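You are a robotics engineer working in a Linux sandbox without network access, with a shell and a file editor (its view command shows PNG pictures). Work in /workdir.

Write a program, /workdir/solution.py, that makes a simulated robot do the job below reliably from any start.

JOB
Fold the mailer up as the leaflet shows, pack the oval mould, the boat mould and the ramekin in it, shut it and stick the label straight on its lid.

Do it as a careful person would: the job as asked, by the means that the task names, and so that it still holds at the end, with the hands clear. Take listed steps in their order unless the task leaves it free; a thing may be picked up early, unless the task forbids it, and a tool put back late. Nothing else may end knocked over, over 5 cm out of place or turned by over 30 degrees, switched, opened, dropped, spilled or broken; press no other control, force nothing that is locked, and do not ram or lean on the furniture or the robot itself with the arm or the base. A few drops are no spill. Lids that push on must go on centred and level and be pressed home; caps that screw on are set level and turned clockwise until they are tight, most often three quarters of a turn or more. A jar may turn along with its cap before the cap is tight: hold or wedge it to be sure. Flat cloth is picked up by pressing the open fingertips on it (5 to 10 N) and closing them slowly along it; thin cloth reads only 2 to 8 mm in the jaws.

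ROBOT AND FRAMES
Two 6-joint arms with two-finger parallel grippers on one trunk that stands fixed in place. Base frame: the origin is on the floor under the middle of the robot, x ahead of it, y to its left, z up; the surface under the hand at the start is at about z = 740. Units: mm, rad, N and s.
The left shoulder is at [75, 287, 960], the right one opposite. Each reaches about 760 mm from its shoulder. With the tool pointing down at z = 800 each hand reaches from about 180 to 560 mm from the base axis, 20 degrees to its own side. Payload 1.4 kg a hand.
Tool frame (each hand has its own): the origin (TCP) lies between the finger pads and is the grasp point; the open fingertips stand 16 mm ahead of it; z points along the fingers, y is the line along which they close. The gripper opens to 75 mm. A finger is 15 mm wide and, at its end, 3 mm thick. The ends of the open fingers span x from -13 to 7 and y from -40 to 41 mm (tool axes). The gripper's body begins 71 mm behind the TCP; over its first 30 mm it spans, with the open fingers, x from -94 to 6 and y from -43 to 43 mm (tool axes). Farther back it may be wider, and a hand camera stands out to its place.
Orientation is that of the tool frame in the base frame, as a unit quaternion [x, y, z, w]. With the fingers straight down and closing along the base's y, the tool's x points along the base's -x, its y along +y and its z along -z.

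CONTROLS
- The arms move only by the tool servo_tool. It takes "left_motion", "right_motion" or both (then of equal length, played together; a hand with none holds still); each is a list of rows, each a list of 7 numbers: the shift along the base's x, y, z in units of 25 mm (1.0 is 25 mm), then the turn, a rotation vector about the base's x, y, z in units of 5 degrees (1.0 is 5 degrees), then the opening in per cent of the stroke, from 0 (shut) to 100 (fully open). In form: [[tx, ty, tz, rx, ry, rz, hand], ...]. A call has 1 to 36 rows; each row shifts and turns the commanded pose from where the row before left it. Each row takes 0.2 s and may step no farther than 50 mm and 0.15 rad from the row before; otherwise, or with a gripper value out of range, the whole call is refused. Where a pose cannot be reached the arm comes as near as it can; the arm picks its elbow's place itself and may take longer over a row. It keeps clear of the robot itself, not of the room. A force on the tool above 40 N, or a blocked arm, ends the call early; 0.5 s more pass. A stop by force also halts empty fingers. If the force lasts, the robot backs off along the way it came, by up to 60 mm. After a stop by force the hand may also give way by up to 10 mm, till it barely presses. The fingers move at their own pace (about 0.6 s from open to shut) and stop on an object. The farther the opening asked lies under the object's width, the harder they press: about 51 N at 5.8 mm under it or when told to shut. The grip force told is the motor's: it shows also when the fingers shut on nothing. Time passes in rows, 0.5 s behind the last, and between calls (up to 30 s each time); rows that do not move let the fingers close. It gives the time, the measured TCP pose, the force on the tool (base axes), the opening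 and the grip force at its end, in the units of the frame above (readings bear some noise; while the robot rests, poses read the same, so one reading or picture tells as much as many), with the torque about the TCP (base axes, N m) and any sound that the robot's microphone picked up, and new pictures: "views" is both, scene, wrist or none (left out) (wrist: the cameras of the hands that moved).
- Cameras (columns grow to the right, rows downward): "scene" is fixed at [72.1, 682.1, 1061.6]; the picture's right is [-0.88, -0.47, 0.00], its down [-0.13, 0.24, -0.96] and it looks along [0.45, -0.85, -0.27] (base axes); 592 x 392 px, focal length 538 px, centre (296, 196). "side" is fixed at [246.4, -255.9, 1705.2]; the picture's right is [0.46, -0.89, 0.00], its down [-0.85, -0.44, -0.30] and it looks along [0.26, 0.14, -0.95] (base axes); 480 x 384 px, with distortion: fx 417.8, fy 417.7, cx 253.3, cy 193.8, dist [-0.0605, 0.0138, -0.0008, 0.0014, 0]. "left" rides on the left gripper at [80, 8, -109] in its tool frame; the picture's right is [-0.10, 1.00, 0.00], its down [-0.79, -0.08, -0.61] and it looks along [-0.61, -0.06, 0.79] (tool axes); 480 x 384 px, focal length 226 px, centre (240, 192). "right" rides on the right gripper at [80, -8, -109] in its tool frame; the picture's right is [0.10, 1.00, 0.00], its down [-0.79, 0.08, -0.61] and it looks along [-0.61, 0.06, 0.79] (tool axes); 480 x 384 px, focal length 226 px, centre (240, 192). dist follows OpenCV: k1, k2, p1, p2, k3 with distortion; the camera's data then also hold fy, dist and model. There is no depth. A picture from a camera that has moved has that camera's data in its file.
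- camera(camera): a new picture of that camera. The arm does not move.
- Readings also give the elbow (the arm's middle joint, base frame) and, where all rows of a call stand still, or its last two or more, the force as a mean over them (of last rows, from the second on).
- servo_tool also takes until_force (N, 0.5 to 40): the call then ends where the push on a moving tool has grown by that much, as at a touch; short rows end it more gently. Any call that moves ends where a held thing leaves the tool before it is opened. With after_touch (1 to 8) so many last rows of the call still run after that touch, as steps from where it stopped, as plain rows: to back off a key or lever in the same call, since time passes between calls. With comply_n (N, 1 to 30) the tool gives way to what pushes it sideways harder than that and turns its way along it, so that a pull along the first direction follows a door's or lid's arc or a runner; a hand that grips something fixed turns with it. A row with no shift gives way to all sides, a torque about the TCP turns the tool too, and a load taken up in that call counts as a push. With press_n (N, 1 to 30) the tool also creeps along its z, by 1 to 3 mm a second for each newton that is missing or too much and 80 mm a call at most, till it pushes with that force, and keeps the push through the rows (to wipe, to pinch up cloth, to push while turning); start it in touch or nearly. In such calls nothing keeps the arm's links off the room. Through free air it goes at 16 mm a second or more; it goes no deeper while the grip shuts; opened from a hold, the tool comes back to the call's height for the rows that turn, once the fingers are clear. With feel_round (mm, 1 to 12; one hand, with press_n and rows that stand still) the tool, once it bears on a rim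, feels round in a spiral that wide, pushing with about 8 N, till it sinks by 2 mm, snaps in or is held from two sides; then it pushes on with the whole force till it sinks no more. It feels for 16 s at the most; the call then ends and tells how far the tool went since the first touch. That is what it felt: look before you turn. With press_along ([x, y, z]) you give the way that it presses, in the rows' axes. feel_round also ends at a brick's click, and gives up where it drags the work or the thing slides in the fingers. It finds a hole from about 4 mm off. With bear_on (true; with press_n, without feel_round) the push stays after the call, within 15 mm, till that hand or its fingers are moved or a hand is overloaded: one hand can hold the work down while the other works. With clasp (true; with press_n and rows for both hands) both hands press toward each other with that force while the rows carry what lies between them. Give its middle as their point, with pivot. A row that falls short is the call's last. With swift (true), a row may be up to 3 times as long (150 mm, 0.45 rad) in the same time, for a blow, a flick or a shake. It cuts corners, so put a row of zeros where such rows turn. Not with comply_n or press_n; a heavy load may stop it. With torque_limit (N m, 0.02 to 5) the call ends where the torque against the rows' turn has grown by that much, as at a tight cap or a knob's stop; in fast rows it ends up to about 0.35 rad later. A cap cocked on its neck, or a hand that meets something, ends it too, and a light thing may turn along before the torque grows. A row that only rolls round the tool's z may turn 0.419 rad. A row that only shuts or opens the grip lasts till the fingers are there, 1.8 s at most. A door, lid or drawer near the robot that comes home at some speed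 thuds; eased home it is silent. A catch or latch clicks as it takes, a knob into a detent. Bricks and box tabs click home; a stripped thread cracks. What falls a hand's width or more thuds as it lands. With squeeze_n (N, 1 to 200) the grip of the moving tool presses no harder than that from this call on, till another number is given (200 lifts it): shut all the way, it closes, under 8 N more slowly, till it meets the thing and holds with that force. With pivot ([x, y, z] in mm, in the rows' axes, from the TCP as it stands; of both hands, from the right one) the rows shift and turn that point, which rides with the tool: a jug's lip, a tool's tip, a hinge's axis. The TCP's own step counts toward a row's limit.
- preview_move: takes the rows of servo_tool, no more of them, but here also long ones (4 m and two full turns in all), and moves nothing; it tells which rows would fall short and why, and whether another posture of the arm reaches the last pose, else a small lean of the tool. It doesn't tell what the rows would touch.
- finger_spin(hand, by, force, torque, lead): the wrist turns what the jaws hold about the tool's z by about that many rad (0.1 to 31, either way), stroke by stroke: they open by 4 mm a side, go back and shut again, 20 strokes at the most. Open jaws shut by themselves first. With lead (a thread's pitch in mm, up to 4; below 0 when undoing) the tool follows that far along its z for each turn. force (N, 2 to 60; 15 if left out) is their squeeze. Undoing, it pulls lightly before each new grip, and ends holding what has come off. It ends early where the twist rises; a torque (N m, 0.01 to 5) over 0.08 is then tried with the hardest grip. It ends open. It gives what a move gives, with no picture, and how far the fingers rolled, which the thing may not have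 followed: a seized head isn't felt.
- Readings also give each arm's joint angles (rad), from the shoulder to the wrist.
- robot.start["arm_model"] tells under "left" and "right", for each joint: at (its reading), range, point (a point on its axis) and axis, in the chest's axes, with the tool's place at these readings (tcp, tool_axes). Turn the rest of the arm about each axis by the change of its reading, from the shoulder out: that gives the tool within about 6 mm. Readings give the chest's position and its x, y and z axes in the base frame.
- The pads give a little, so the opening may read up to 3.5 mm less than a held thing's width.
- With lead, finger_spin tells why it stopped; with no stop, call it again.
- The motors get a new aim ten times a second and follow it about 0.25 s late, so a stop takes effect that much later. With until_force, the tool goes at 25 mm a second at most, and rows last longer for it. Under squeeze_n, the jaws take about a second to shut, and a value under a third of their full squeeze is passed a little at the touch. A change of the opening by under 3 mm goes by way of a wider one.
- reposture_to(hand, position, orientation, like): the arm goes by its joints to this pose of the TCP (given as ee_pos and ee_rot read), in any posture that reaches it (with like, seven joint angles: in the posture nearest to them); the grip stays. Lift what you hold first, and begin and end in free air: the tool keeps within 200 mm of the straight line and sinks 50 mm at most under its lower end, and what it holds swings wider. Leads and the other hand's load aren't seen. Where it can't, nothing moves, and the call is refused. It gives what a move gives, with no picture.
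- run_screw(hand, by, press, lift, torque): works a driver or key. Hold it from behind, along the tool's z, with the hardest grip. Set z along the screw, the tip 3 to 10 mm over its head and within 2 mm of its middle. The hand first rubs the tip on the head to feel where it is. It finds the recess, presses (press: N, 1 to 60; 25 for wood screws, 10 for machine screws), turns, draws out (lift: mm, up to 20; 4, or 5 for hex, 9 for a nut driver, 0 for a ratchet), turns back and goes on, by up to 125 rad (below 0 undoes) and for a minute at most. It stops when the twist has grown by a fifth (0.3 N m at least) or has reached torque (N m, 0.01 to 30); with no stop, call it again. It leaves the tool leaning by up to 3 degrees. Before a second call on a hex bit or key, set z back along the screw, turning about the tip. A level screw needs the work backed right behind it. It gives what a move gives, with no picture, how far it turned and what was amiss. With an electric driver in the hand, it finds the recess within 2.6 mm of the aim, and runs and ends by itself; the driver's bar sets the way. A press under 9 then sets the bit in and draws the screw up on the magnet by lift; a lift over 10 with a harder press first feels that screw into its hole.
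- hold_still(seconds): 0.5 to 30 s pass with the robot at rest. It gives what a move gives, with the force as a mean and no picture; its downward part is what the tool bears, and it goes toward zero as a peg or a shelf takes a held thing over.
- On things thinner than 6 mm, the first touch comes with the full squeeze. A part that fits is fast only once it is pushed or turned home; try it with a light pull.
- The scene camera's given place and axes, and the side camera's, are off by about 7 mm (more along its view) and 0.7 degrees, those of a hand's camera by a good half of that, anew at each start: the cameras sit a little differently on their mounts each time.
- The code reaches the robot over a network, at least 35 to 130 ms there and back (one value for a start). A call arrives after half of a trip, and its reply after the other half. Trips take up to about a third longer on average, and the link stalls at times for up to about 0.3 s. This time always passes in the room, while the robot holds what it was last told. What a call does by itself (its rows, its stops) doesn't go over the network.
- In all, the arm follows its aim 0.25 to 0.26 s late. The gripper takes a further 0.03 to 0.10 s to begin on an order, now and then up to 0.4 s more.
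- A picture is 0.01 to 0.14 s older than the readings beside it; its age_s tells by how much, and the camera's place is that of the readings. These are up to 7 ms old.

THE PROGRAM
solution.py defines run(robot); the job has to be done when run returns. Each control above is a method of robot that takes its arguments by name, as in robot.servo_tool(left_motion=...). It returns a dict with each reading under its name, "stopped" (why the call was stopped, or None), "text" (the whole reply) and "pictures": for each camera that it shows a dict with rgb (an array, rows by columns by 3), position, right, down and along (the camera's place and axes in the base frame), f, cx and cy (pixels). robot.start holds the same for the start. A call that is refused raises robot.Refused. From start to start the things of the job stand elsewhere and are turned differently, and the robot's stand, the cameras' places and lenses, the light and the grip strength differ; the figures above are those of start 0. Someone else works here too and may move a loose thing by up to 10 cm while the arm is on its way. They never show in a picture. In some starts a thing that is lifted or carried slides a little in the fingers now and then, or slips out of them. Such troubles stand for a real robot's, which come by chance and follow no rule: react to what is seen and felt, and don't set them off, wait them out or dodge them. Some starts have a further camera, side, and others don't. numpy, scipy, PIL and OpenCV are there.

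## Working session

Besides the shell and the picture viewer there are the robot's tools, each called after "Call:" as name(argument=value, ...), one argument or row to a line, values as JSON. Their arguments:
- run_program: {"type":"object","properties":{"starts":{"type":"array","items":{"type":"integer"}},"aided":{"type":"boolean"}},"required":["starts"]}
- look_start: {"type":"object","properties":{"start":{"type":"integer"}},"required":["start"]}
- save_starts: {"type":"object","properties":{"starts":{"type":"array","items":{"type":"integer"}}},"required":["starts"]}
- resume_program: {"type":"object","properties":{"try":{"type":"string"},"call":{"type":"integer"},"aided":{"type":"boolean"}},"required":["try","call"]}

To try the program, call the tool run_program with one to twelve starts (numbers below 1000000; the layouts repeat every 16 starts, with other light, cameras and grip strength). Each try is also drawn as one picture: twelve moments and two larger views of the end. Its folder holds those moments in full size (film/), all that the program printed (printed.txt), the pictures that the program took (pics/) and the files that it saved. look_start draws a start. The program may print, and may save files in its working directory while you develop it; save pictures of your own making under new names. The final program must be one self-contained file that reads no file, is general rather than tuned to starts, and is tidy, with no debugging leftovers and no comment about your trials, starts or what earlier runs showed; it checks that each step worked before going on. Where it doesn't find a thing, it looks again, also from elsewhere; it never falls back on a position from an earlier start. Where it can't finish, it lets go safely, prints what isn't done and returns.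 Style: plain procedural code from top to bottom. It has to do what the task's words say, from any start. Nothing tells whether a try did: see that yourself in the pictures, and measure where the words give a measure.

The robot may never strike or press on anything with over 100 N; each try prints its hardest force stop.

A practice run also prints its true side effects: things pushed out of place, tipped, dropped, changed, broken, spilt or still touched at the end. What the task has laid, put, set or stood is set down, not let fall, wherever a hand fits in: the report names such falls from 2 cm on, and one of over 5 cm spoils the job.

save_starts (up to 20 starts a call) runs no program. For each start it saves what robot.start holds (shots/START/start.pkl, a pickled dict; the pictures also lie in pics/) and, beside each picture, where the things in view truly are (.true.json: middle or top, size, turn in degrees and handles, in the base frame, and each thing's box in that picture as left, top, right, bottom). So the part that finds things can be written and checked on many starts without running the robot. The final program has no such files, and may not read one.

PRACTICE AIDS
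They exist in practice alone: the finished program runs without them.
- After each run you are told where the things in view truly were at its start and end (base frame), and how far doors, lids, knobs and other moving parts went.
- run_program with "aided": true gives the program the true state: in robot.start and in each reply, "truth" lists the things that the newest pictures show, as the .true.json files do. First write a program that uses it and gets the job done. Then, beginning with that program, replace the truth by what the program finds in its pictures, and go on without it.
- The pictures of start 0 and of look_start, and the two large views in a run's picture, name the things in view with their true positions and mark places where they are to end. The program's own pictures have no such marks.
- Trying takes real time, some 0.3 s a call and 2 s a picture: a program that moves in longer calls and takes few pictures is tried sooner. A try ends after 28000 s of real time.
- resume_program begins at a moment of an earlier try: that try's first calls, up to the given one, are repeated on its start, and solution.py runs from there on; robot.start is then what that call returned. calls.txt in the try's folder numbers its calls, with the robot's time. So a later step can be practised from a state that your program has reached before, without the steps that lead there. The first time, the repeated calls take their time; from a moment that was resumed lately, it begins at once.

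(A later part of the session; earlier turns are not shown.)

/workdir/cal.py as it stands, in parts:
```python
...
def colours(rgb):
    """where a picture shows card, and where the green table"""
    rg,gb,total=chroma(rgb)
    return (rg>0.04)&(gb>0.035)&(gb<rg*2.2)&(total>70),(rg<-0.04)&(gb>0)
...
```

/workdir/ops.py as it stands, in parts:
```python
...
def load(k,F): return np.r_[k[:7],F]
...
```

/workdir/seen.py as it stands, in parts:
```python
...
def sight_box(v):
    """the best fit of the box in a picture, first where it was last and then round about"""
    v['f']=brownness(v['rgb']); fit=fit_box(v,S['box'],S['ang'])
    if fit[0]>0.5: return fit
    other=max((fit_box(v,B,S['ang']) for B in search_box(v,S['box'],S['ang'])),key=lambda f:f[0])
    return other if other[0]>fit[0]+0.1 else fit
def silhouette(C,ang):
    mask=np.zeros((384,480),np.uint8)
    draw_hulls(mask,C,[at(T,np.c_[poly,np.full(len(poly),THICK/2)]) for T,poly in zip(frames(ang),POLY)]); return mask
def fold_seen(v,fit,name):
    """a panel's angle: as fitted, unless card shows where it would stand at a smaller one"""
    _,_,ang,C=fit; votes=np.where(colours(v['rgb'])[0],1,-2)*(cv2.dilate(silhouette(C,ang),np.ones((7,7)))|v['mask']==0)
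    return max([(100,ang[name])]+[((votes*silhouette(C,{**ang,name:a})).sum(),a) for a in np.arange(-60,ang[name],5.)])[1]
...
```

```bash
cd /workdir; awk '/MARK _fold_sides/{f=1} f' runs/097_start0/out.txt | grep -v "swing\|creep" | sed 's/ @\[.*//' | cut -c1-135 | head -120
```

```text
338 MARK _fold_sides
345 obs right 0.64 moved [-2.4 -1.7] -0.2 err [-2.2 -3.4] 0.4  topL~77
349 spy 0.9657261530583585
349 seen [ 418.6 -344.5] ease 13.999902272460613
352 pick 35 0.68 [-3.1  0.4] 2
358 pick 0 0.89 [1.6 0.9] 0
362 oval at [   7.2 -355.9    9. ] yaw -6 tilt 0 [740.0, 759.0] 27.8
364 oval up [   8.3 -358.9   49. ] yaw -1 tilt 5 [777.0, 802.0] 3.1
369 obs left 0.64 moved [1.  5.8] 0.7 err [-1.2  2.4] 1.1  topR~78
371 oval over [-3.5 28.9 91. ] yaw 5 tilt 7 [818.0, 845.0] 3.1
379 oval down [-2.7 41.  15. ] yaw 5 tilt 8 [742.0, 768.0] 3.1
381 oval off [-2.7 40.  12. ] yaw 5 tilt 0 [743.0, 762.0] 15.9
386 obs right 0.6 moved [-0.1 -0.4] 0.1 err [-2.3 -3.8] 0.5  topL~77
387 packed oval 0.2551313977431498 [ 9.1 44.4]
387 MARK oval
392 obs left 0.65 moved [0.9 5.6] 0.6 err [-1.4  1.8] 1.1  topR~78
396 spy 0.8922969547248644
396 seen [332.4 268.7] ease 11.382688741331927
399 pick 35 0.67 [-1.9 -0.8] 0
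405 pick 0 0.93 [ 2.8 -0.9] 0
409 boat at [-83.5 255.6   8. ] yaw 62 tilt 0 [740.0, 757.0] 28.2
411 boat up [-83.5 256.6  46. ] yaw 62 tilt 2 [776.0, 795.0] 3.0
416 obs right 0.62 moved [-0.4 -5.6] -0.7 err [-1.7 -3.8] 0.4  topL~77
418 boat over [ -3.3 -39.1  90. ] yaw 0 tilt 8 [819.0, 840.0] 2.9
426 boat down [ -0.1 -51.   17. ] yaw 0 tilt 8 [746.0, 768.0] 2.8
428 boat off [ -0.1 -50.   11. ] yaw 0 tilt 0 [743.0, 760.0] 15.7
433 obs left 0.65 moved [1.1 1. ] 0.1 err [-0.3  2.9] 1.2  outerR~81 topR~78
434 packed boat 0.1547527416254436 [ -0.2 -51.7]
434 MARK boat
437 spy 0.9081134764162444
437 seen [537.9 184.4] ease 5.706585305077901
440 pick 35 0.9 [0.4 1.2] -10
443 pick 0 0.87 [-1.3  1.1] 7
445 ramekin at [125.  174.2  11. ] yaw -56 tilt 0 [740.0, 762.0] 28.0
447 ramekin up [125.  175.2  45. ] yaw -56 tilt 2 [773.0, 797.0] 3.4
452 obs right 0.6 moved [-1.8 -6.3] -0.7 err [-2.  -3.4] 0.5  topL~77
454 ramekin over [16.9  7.3 81. ] yaw -23 tilt 1 [810.0, 833.0] 3.4
463 ramekin down [19.1 -4.7 15. ] yaw -23 tilt 2 [743.0, 766.0] 3.4
465 ramekin off [18.1 -4.7 14. ] yaw -24 tilt 0 [743.0, 765.0] 15.5
470 obs left 0.63 moved [-1.1 -0.5] -0.2 err [-1.4  2.4] 1.0  topR~78
471 packed ramekin 0.14574579180395283 [ 32.4 -26.6]
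471 MARK ramekin
471 MARK _pack_moulds
475 obs right 0.63 moved [-0.8 -5.5] -0.5 err [-2.1 -3.1] 0.5  topL~77
478 top [ 51.2  42.2 145. ] 2.4 front~90.6 back=88.7 lid=2.2 flap=2 lid=2
482 obs left 0.63 moved [-1.3  3.3] -0.3 err [-1.5  2.2] 0.2  topR~78
486 at [ 76.  109.3 107.6] 
495 flat 5.8 [ 52.5  45.3 110. ] Lwing=172 flap=0
496 off front~90.6 back~89.9 lid=-0.4 Lwing=92 lid=-0
500 obs left 0.6 moved [1.1 2. ] 1.0 err [-1.6  3.4] 0.3  wingL=97 topR~78
501 MARK wingL
507 obs left 0.61 moved [-1.1 -1.6] -0.3 err [-0.7  2.8] 0.1  topR~78
511 top [ 53.5  41.5 143.9] 2.5 front~90.5 back=91.3 lid=0.4 back=91
515 obs right 0.58 moved [ 4.5 -7.3] 0.2 err [-2.2 -2.5] 0.2  topL~77
518 at [ 77.6 109.  108.5] 
527 flat 5.2 [ 51.5  46.5 110.7] Rwing=172
528 off front~90.5 back~91.3 lid=0.5 Rwing=92
532 obs right 0.6 moved [ 4.  -0.9] -0.4 err [-1.7 -4. ] 0.6  wingR=97 topL~78
533 MARK wingR
534 MARK _fold_wings
538 obs left 0.62 moved [-1.6  8.3] 2.9 err [0.8 2.4] 0.5  outerR~79 topR~79
543 strip [-0.7 81.5 61.5] 
544 strip [-4.8 83.6 55.5] [0.6, 1.1, 26.3] Linner=85 Ltop=94
549 obs right 0.52 moved [-2.6 -5.5] -0.2 err [-1.8 -2.2] 0.2 
550 MARK strip
554 pinch [ 51.5  23.  173.7] 2.0 flap=0.1 lid=-1.4 back~91.3 Lwing=92.4 Rwing=92.4 
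555 (-15, 55) [ 66.2  24.3 167. ] 2.0 flap=50.1 lid=-6.5 back~91.3 Lwing=92.4 Rwing=92.4 flap=50 lid=-6
556 (-35, 114) [ 96.2  23.1 148.1] 2.0 flap=112.4 lid=-27.2 back~91.3 Lwing=92.4 Rwing=92.4 flap=112 lid=-27
557 back [ 56.   24.6 166.6] 2.0 flap=60.2 lid=-2.3 back~91.3 Lwing=92.4 Rwing=92.4 flap=60 lid=-2
558 off [  8.8  51.7 210.2] 29.8 flap=59.4 lid~-2.3 back=85.0 Lwing=92.4 Rwing=92.3 back=85
563 obs right 0.58 moved [ 0.4 -1.5] -0.3 err [-1.4 -3.7] -0.0  flap=58
564 MARK flap
567 at [ 93.1  22.8 135. ] [ 18.5  22.8 135.5] 74.6 flap=59.4 lid=-7.6 back~85.1 Lwing=92.4 Rwing=92.3 [-3.1 90.  56.7] lid=-8
568 on [ 50.9  27.1 137.8] [-23.5  26.9 145.5] 74.8 flap=59.3 lid=-1.1 back~85.1 Lwing=92.4 Rwing=92.3 [-3.1 89.9 56.7] lid=-1
569 tip [ 21.4  24.  137.4] [ 26.4  28.2 133.2] N 1.5 lag 3.0 lid=17
570 tip [ -2.8  24.  123.3] [  5.2  28.7 123.5] N 1.8 lag 6.1 lid=34
571 tip [ -2.8  24.  123.3] [ -0.1  28.4 121.2] N 2.5 lag 0.7 lid=39
572 tip [ -2.8  24.  123.3] [ -0.6  28.2 120.9] N 2.6 lag 0.1 
572 2.6020057817300484 [ -0.6  28.2 120.9] [-71.8  27.9 143.7] 74.8 flap=59.3 lid=39.9 back~85.1 Lwing=92.4 Rwing=92.3 [-3.1 89.9 56.7]
573 [ -2.8  24.  123.3] [ -9.6  24.1 120.2] [-54.9  24.3 136.1] 48.0 flap=59.2 lid=45.1 back~85.1 Lwing=92.4 Rwing=92.3 [-3.1 89.9 56.7
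574 [ -2.8  24.  123.3] [ -6.9  26.  118.8] [-54.5  26.  125.1] 48.0 flap=60.8 lid=44.8 back~85.1 Lwing=92.3 Rwing=92.3 [-2.7 89.8 56.8
575 [ -2.1  24.  120.3] [ -9.5  25.9 114.6] [-55.7  25.9 113. ] 46.2 flap=73.5 lid=47.8 back~85.1 Lwing=92.3 Rwing=92.3 [-2.9 89.6 57.1
576 [ -2.1  24.  116.3] [-10.3  26.1 108.1] [-52.4  26.3  98.7] 43.1 flap=89.8 lid=52.1 back~85.1 Lwing=92.3 Rwing=92.3 [-2.9 89.6 57.1
577 [ -1.8  24.  110.4] [-14.2  26.1 100.4] [-49.9  26.6  87.1] 38.1 flap=100.3 lid=58.9 back~85.1 Lwing=92.3 Rwing=92.3 [-3.2 89.7 56.
578 STOP stopped in row 4 (right hand): the held thing left the tool; the comma
579 [ -2.8  24.  104.6] [-14.6  27.5  90.5] [-46.4  28.2  74. ] 35.9 flap=111.0 lid=66.3 back~85.1 Lwing=92.3 Rwing=92.3 [-3.9 89.7 54.
580 [-8.6 24.  96.4] [-19.1  27.6  85.3] [-48.1  28.2  64.3] 35.8 flap=109.1 lid=72.7 back~85.1 Lwing=92.3 Rwing=92.3 [-3.8 89.7 54.6] 
581 [-13.7  24.   89. ] [-15.6  25.8  87.7] [-42.1  25.7  61.8] 37.1 flap=118.6 lid=71.3 back~85.1 Lwing=92.3 Rwing=92.3 [-4.1 89.7 54.
582 [-13.5  24.   81. ] [-16.7  25.6  76. ] [-53.6  25.8  61.1] 39.8 flap=96.6 lid=79.1 back~85.1 Lwing=92.3 Rwing=92.3 [-4.1 89.7 54.4
583 [-15.1  24.   70.2] [-6.5 25.  71.1] [-59.7  24.8  61.4] 54.1 flap=95.4 lid=81.2 back~85.1 Lwing=92.3 Rwing=92.3 [-4.7 88.1 54.7] l
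584 [-16.  24.  57.] [-2.  24.7 64.8] [-61.2  23.7  57.7] 59.6 flap=91.3 lid=87.4 back~85.1 Lwing=92.3 Rwing=92.3 [-4.3 88.1 54.7] flap
585 [] [ -9.6 127.4 173.5] [-49.4 127.9 166.7] 40.4 flap=91.3 lid=87.4 back=90.9 Lwing=92.3 Rwing~92.3 [-5.  87.5 54.5] back=91
591 obs right 0.59 moved [-6.8 -2.6] -3.1 err [-1.9 -3.6] -0.1  lid=89 flap=90 wingL=91 wingR=90 back=84
592 MARK shut
592 MARK _shut_lid
599 refit [-3.   0.4  2.8] -0.11249103521999229
602 NEAR right {'feeder': -3}
603 NEAR right {'feeder': -3}
607 taken [  72.5 -373.8  139. ] yaw 10 40 [855.0, 903.0] tip [  54.  -373.2  159.5] [-29.  197.1 124.3] [395.   1.]
609 MARK label
613 obs left 0.55 moved [2.2 5. ] -0.1 err [0.3 1.4] -0.3  outerR~80
621 over [  4.4 -22.9  93. ] yaw -1 40 [809.0, 857.0] tip [-17.5 -20.1 114. ] [ 37.4 131.4 135.9] [395.   1.]
624 trim 0.5617977528089888 [-1.  -4.3 -2.6] 3.078469828503623
627 laid [  0.6 -18.   70. ] yaw -2 1 [801.0, 818.0] tip [-27.3 -12.2  75.8] [ 33.3  42.  166.1] [395.   1.]
635 out [ -2.4 -17.1  63. ] yaw -2 1 [799.0, 808.0] tip [-51.7 -12.8  71.8] [ 22.6 -16.7  58.5] [395.   1.]
636 NOTE right hand out of reach, approached as far as the arm can row 5 (row 5: the arm would meet the other arm; short by 11.0 mm and
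637 NOTE right hand out of reach, approached as far as the arm can row 1 (row 1: the arm would meet the other arm; short by 16.0 mm and
640 NOTE left hand out of reach, approached as far as the arm can row 9 (row 9: the arm would meet the other arm; short by 6.0 mm and 0
643 end [ -1.4 -17.1  59. ] yaw -2 3 [797.0, 801.0] tip [-60.2 -49.2 110.9] [ 55.6  18.4 197.6] [391.   4.]
644 label [-3.3 -4.1 -5.2] -3.5318448949694328
644 MARK _stick_label
647 DONE
647 MARK end
647 END real 1153 cpu 83 sim None
```

```bash
cd /workdir; cat t7.py | head -20; sed -n 49,100p vis.py | cut -c1-220; grep -n "def colours" -A8 cal.py; grep -n "def look" -A12 cal.py
```

```text
import pickle,glob,sys,time
from seen import *
NOM=[(128,dict(front=68,back=27)),(148,dict(front=84,fearL=-38,fearR=-38)),(170,dict(back=87,bearL=-35,bearR=-35)),(180,dict(front=89)),(203,dict(bearR=88)),(223,dict(bearL=88)),(247,dict(fearR=86)),(265,dict(fearL=86)),(288,dict(outerL=90,topL=90,innerL=90)),(316,dict(outerR=90,topR=90,innerR=90))]
FALSE={128:dict(front=84),148:dict(back=87),191:dict(bearR=88),210:dict(bearL=88),234:dict(fearR=86),256:dict(fearL=86),265:dict(outerL=90,topL=90,innerL=90)}
rng=np.random.default_rng(0)
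for f in sorted(glob.glob('runs/095_start8/obs*.pkl')):
    o=pickle.load(open(f,'rb')); n=int(f[-7:-4]); a={}; v=o['v']
    for k,d in NOM:
        if n>=k: a.update(d); new=d
    S['box'],S['ang']=o['B0'],a; t=time.time(); fit=sight_box(v); out=[n,round(fit[0],2),{k:round(fold_seen(v,fit,k)) for k in new},round(time.time()-t,1)]
    if n in FALSE:
        S['ang']={**a,**FALSE[n]}; f2=sight_box(v); out+=['false',round(f2[0],2),round(apart(f2[1],fit[1])),{k:round(fold_seen(v,f2,k)) for k in FALSE[n]}]
    S['ang']=a; res=[]
    for i in range(0):
        S['box']=shifted(o['B0']@turned(rng.uniform(-15,15)),[*rng.uniform(-70,70,2),0]); f3=sight_box(v); res.append((round(f3[0],2),round(apart(f3[1],fit[1]))))
    print(*out,'moved',*[f'{a}:{b}' for a,b in res])
MASKS=np.array(MASKS)
FOC,CEN=225.7,np.array([239.5,191.5])
def proj(C,P):
    Q=(P-C[:3,3])@C[:3,:3]; return Q[...,:2]/np.maximum(Q[...,2:],1)*FOC+CEN
def rays(C,u): return np.c_[(u-CEN)/FOC,np.ones(len(u))]@C[:3,:3].T
def cast(F,o,d):
    """distance along rays d from o to each panel's mid-plane (inf where it misses)"""
    out=np.full((len(F),len(d)),np.inf)
    for i,T in enumerate(F):
        oo=(o-T[:3,3])@T[:3,:3]; dd=d@T[:3,:3]; t=(THICK/2-oo[2])/np.where(np.abs(dd[:,2])<1e-9,1e-9,dd[:,2])
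        p=np.clip(np.round(oo[:2]+dd[:,:2]*t[:,None])+400,0,799).astype(int)
        out[i]=np.where((t>0)&(MASKS[i,p[:,1],p[:,0]]>0),t,np.inf)
    return out
def hand_hulls(w):
    f=np.array([[6,0,17],[6,3,17],[-6,0,17],[-6,3,17],[6,26,-62],[6,0,-62],[-70,0,-62],[-70,22,-62],[-50,12,-33]],float)+[0,w/2,0]
    box=lambda x0,x1,y,z0,z1: np.array([[x,b,z] for x in (x0,x1) for b in(-y,y) for z in (z0,z1)],float)
    return [f,f*[1,-1,1],box(-94,6,max(46,w/2+26),-68,-56),box(-94,6,48,-100,-62),box(-76,-12,32,-230,-100)]
def draw_hulls(mask,C,hulls,val=1):
    for H in hulls:
        Q=(H-C[:3,3])@C[:3,:3]
        near=Q[:,2]<8
        if near.all(): continue
        if near.any():
            a=Q[~near][:,None];b=Q[near][None]; t=(a[...,2]-8)/(a[...,2]-b[...,2]); Q=np.r_[Q[~near],(a+(b-a)*t[...,None]).reshape(-1,3)]
        u=np.clip(Q[:,:2]/Q[:,2:]*FOC+CEN,-3e4,3e4)
        cv2.fillConvexPoly(mask,cv2.convexHull(np.int32(u)),val)
def edge_points(F,C):
    """model edge samples that show against something that is not card"""
    i=SAMP[:,0].astype(int); T=F[i]; o=C[:3,3]
    up=np.einsum('ij,ij->i',o-T[:,:3,3],T[:,:3,2])>THICK/2
    loc=np.c_[SAMP[:,1:3],up*THICK]; P=np.einsum('ijk,ik->ij',T[:,:3,:3],loc)+T[:,:3,3]
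    N=np.einsum('ijk,ik->ij',T[:,:3,:2],SAMP[:,3:5]); u=proj(C,P); t=proj(C,P+np.cross(T[:,:3,2],N))-u
    t/=np.linalg.norm(t,axis=1)[:,None]+1e-9; n=np.c_[-t[:,1],t[:,0]]; across=((proj(C,P+N)-u)*n).sum(1); n*=np.sign(across)[:,None]
    depth=(P-o)@C[:3,2]
    hit=cast(F,o,rays(C,u)); hit[i,np.arange(len(i))]=np.inf
    seen=(hit.min(0)>depth-8)&(depth>15)&(np.abs(across)*depth/FOC>0.12)
    behind=cast(F,o,rays(C,u+n*(1.5+2.5*FOC/np.maximum(depth,15))[:,None])).min(0)
    slot=np.arange(len(i))>=len(i)-10
    return i,loc,u,n,seen,np.isfinite(behind)&~slot,depth
def find_edges(f,u,n,reach):
    s=np.arange(-reach-1.5,reach+1.51,0.5); Q=u[:,None]+n[:,None]*s[None,:,None]
    V=map_coordinates(f,[Q[...,1],Q[...,0]],order=1,mode='nearest'); G=V[:,:-4]-V[:,4:]; k=G.argmax(1); g=G.max(1)
    w=np.maximum(G-0.6*g[:,None],0)*(np.abs(np.arange(G.shape[1])-k[:,None])<4)
    return (w*s[2:-2]).sum(1)/(w.sum(1)+1e-9),g
def cardness(rgb):
    a=cv2.GaussianBlur(rgb.astype(np.float32),(0,0),0.7); return a[...,0]-0.7*a[...,1]
def rob(r,c): return np.sign(r)*c*np.sqrt(np.log1p((r/c)**2))
def solve(f,x,n=3,eps=1e-3):
    for _ in range(n):
        r=f(x); J=np.array([(f(x+eps*e)-r)/eps for e in np.eye(len(x))]).T
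        x=x-np.linalg.solve(J.T@J+1e-9*np.eye(len(x)),J.T@r)
    return x
30:def colours(rgb):
31-    """where a picture shows card, and where the green table"""
32-    rg,gb,total=chroma(rgb)
33-    return (rg>0.04)&(gb>0.035)&(gb<rg*2.2)&(total>70),(rg<-0.04)&(gb>0)
34-def fit_mount(h,views):
35-    t=np.concatenate([k+(np.arange(n)+1)/(n+1) for k,n in enumerate([4,4,4,5,3,3,3,5])]); k=t.astype(int)
36-    D=FINGER[k+1]-FINGER[k]; P=FINGER[k]+D*(t-k)[:,None]+[0,37.45,0]
37-    P=np.r_[P,P*[1,-1,1]]; D=np.r_[D,-D*[1,-1,1]]; M=MOUNT[h]
38-    d=proj(M,P+D*0.01)-proj(M,P); n=np.c_[-d[:,1],d[:,0]]/np.linalg.norm(d,axis=1)[:,None]
19:def look(robot,h):
20-    for _ in range(5):
21-        before=six(S['r'],h); take(robot.hold_still(seconds=0.5))
22-        if np.abs(six(S['r'],h)-before).max()<0.006: break
23-    r=robot.camera(camera=h); return view_of(h,r['pictures'][h])
24-def balanced(rgb):
25-    """a hand camera's picture with its colour cast taken off, judged by the grey of the gripper"""
26-    a=cv2.GaussianBlur(rgb.astype(np.float32),(0,0),0.8)+3
27-    grey=np.median(a[345:380,170:310].reshape(-1,3),0); return a*(grey.mean()/grey*[0.98,0.98,1.04])**0.7
28-def chroma(rgb):
29-    a=balanced(rgb); total=a.sum(2); return (a[...,0]-a[...,1])/total,(a[...,1]-a[...,2])/total,total
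30-def colours(rgb):
31-    """where a picture shows card, and where the green table"""
```

```bash
cd /workdir; cat > t12.py <<'E'
import pickle,sys
from seen import *
from PIL import Image
ims=[]
for f in sys.argv[1:]:
    o=pickle.load(open('runs/'+f+'.pkl','rb')); v=o['v']; S['box'],S['ang']=o['B0'],o['a0']; fit=sight_box(v); im=v['rgb'].copy()
    card=colours(v['rgb'])[0]; sil=silhouette(fit[3],fit[2])
    for m,c in((card,(255,255,0)),(sil,(0,255,255)),(v['mask'],(255,0,255))):
        m=(m>0).astype(np.uint8); im[(m-cv2.erode(m,np.ones((3,3))))>0]=c
    ims.append(im); print(f,round(fit[0],2),{k:round(a) for k,a in fit[2].items() if a and abs(a)>5},{k:round(fold_seen(v,fit,k)) for k in o['folded']})
while len(ims)%2: ims.append(ims[0]*0)
Image.fromarray(np.vstack([np.hstack(ims[i:i+2]) for i in range(0,len(ims),2)])).save('pics/o.png')
E
python3 t12.py 097_start9/obs145 097_start11/obs101 097_start12/obs296 097_start11/obs225
```

```text
097_start9/obs145 0.49 {'front': 79, 'back': 20, 'fearL': -42, 'fearR': -33} {'front': 79, 'fearL': -42, 'fearR': -33}
097_start11/obs101 0.77 {'front': 100, 'back': 23, 'fearL': -41, 'fearR': -29} {'front': 100, 'fearL': -41, 'fearR': -29}
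097_start12/obs296 0.7 {'front': 85, 'back': 89, 'fearL': -38, 'bearL': 84, 'fearR': 87, 'bearR': 89} {'fearR': 87}
097_start11/obs225 0.73 {'front': 89, 'back': 89, 'fearL': -38, 'bearL': 86, 'fearR': 91, 'bearR': 88} {'fearR': 91}
```

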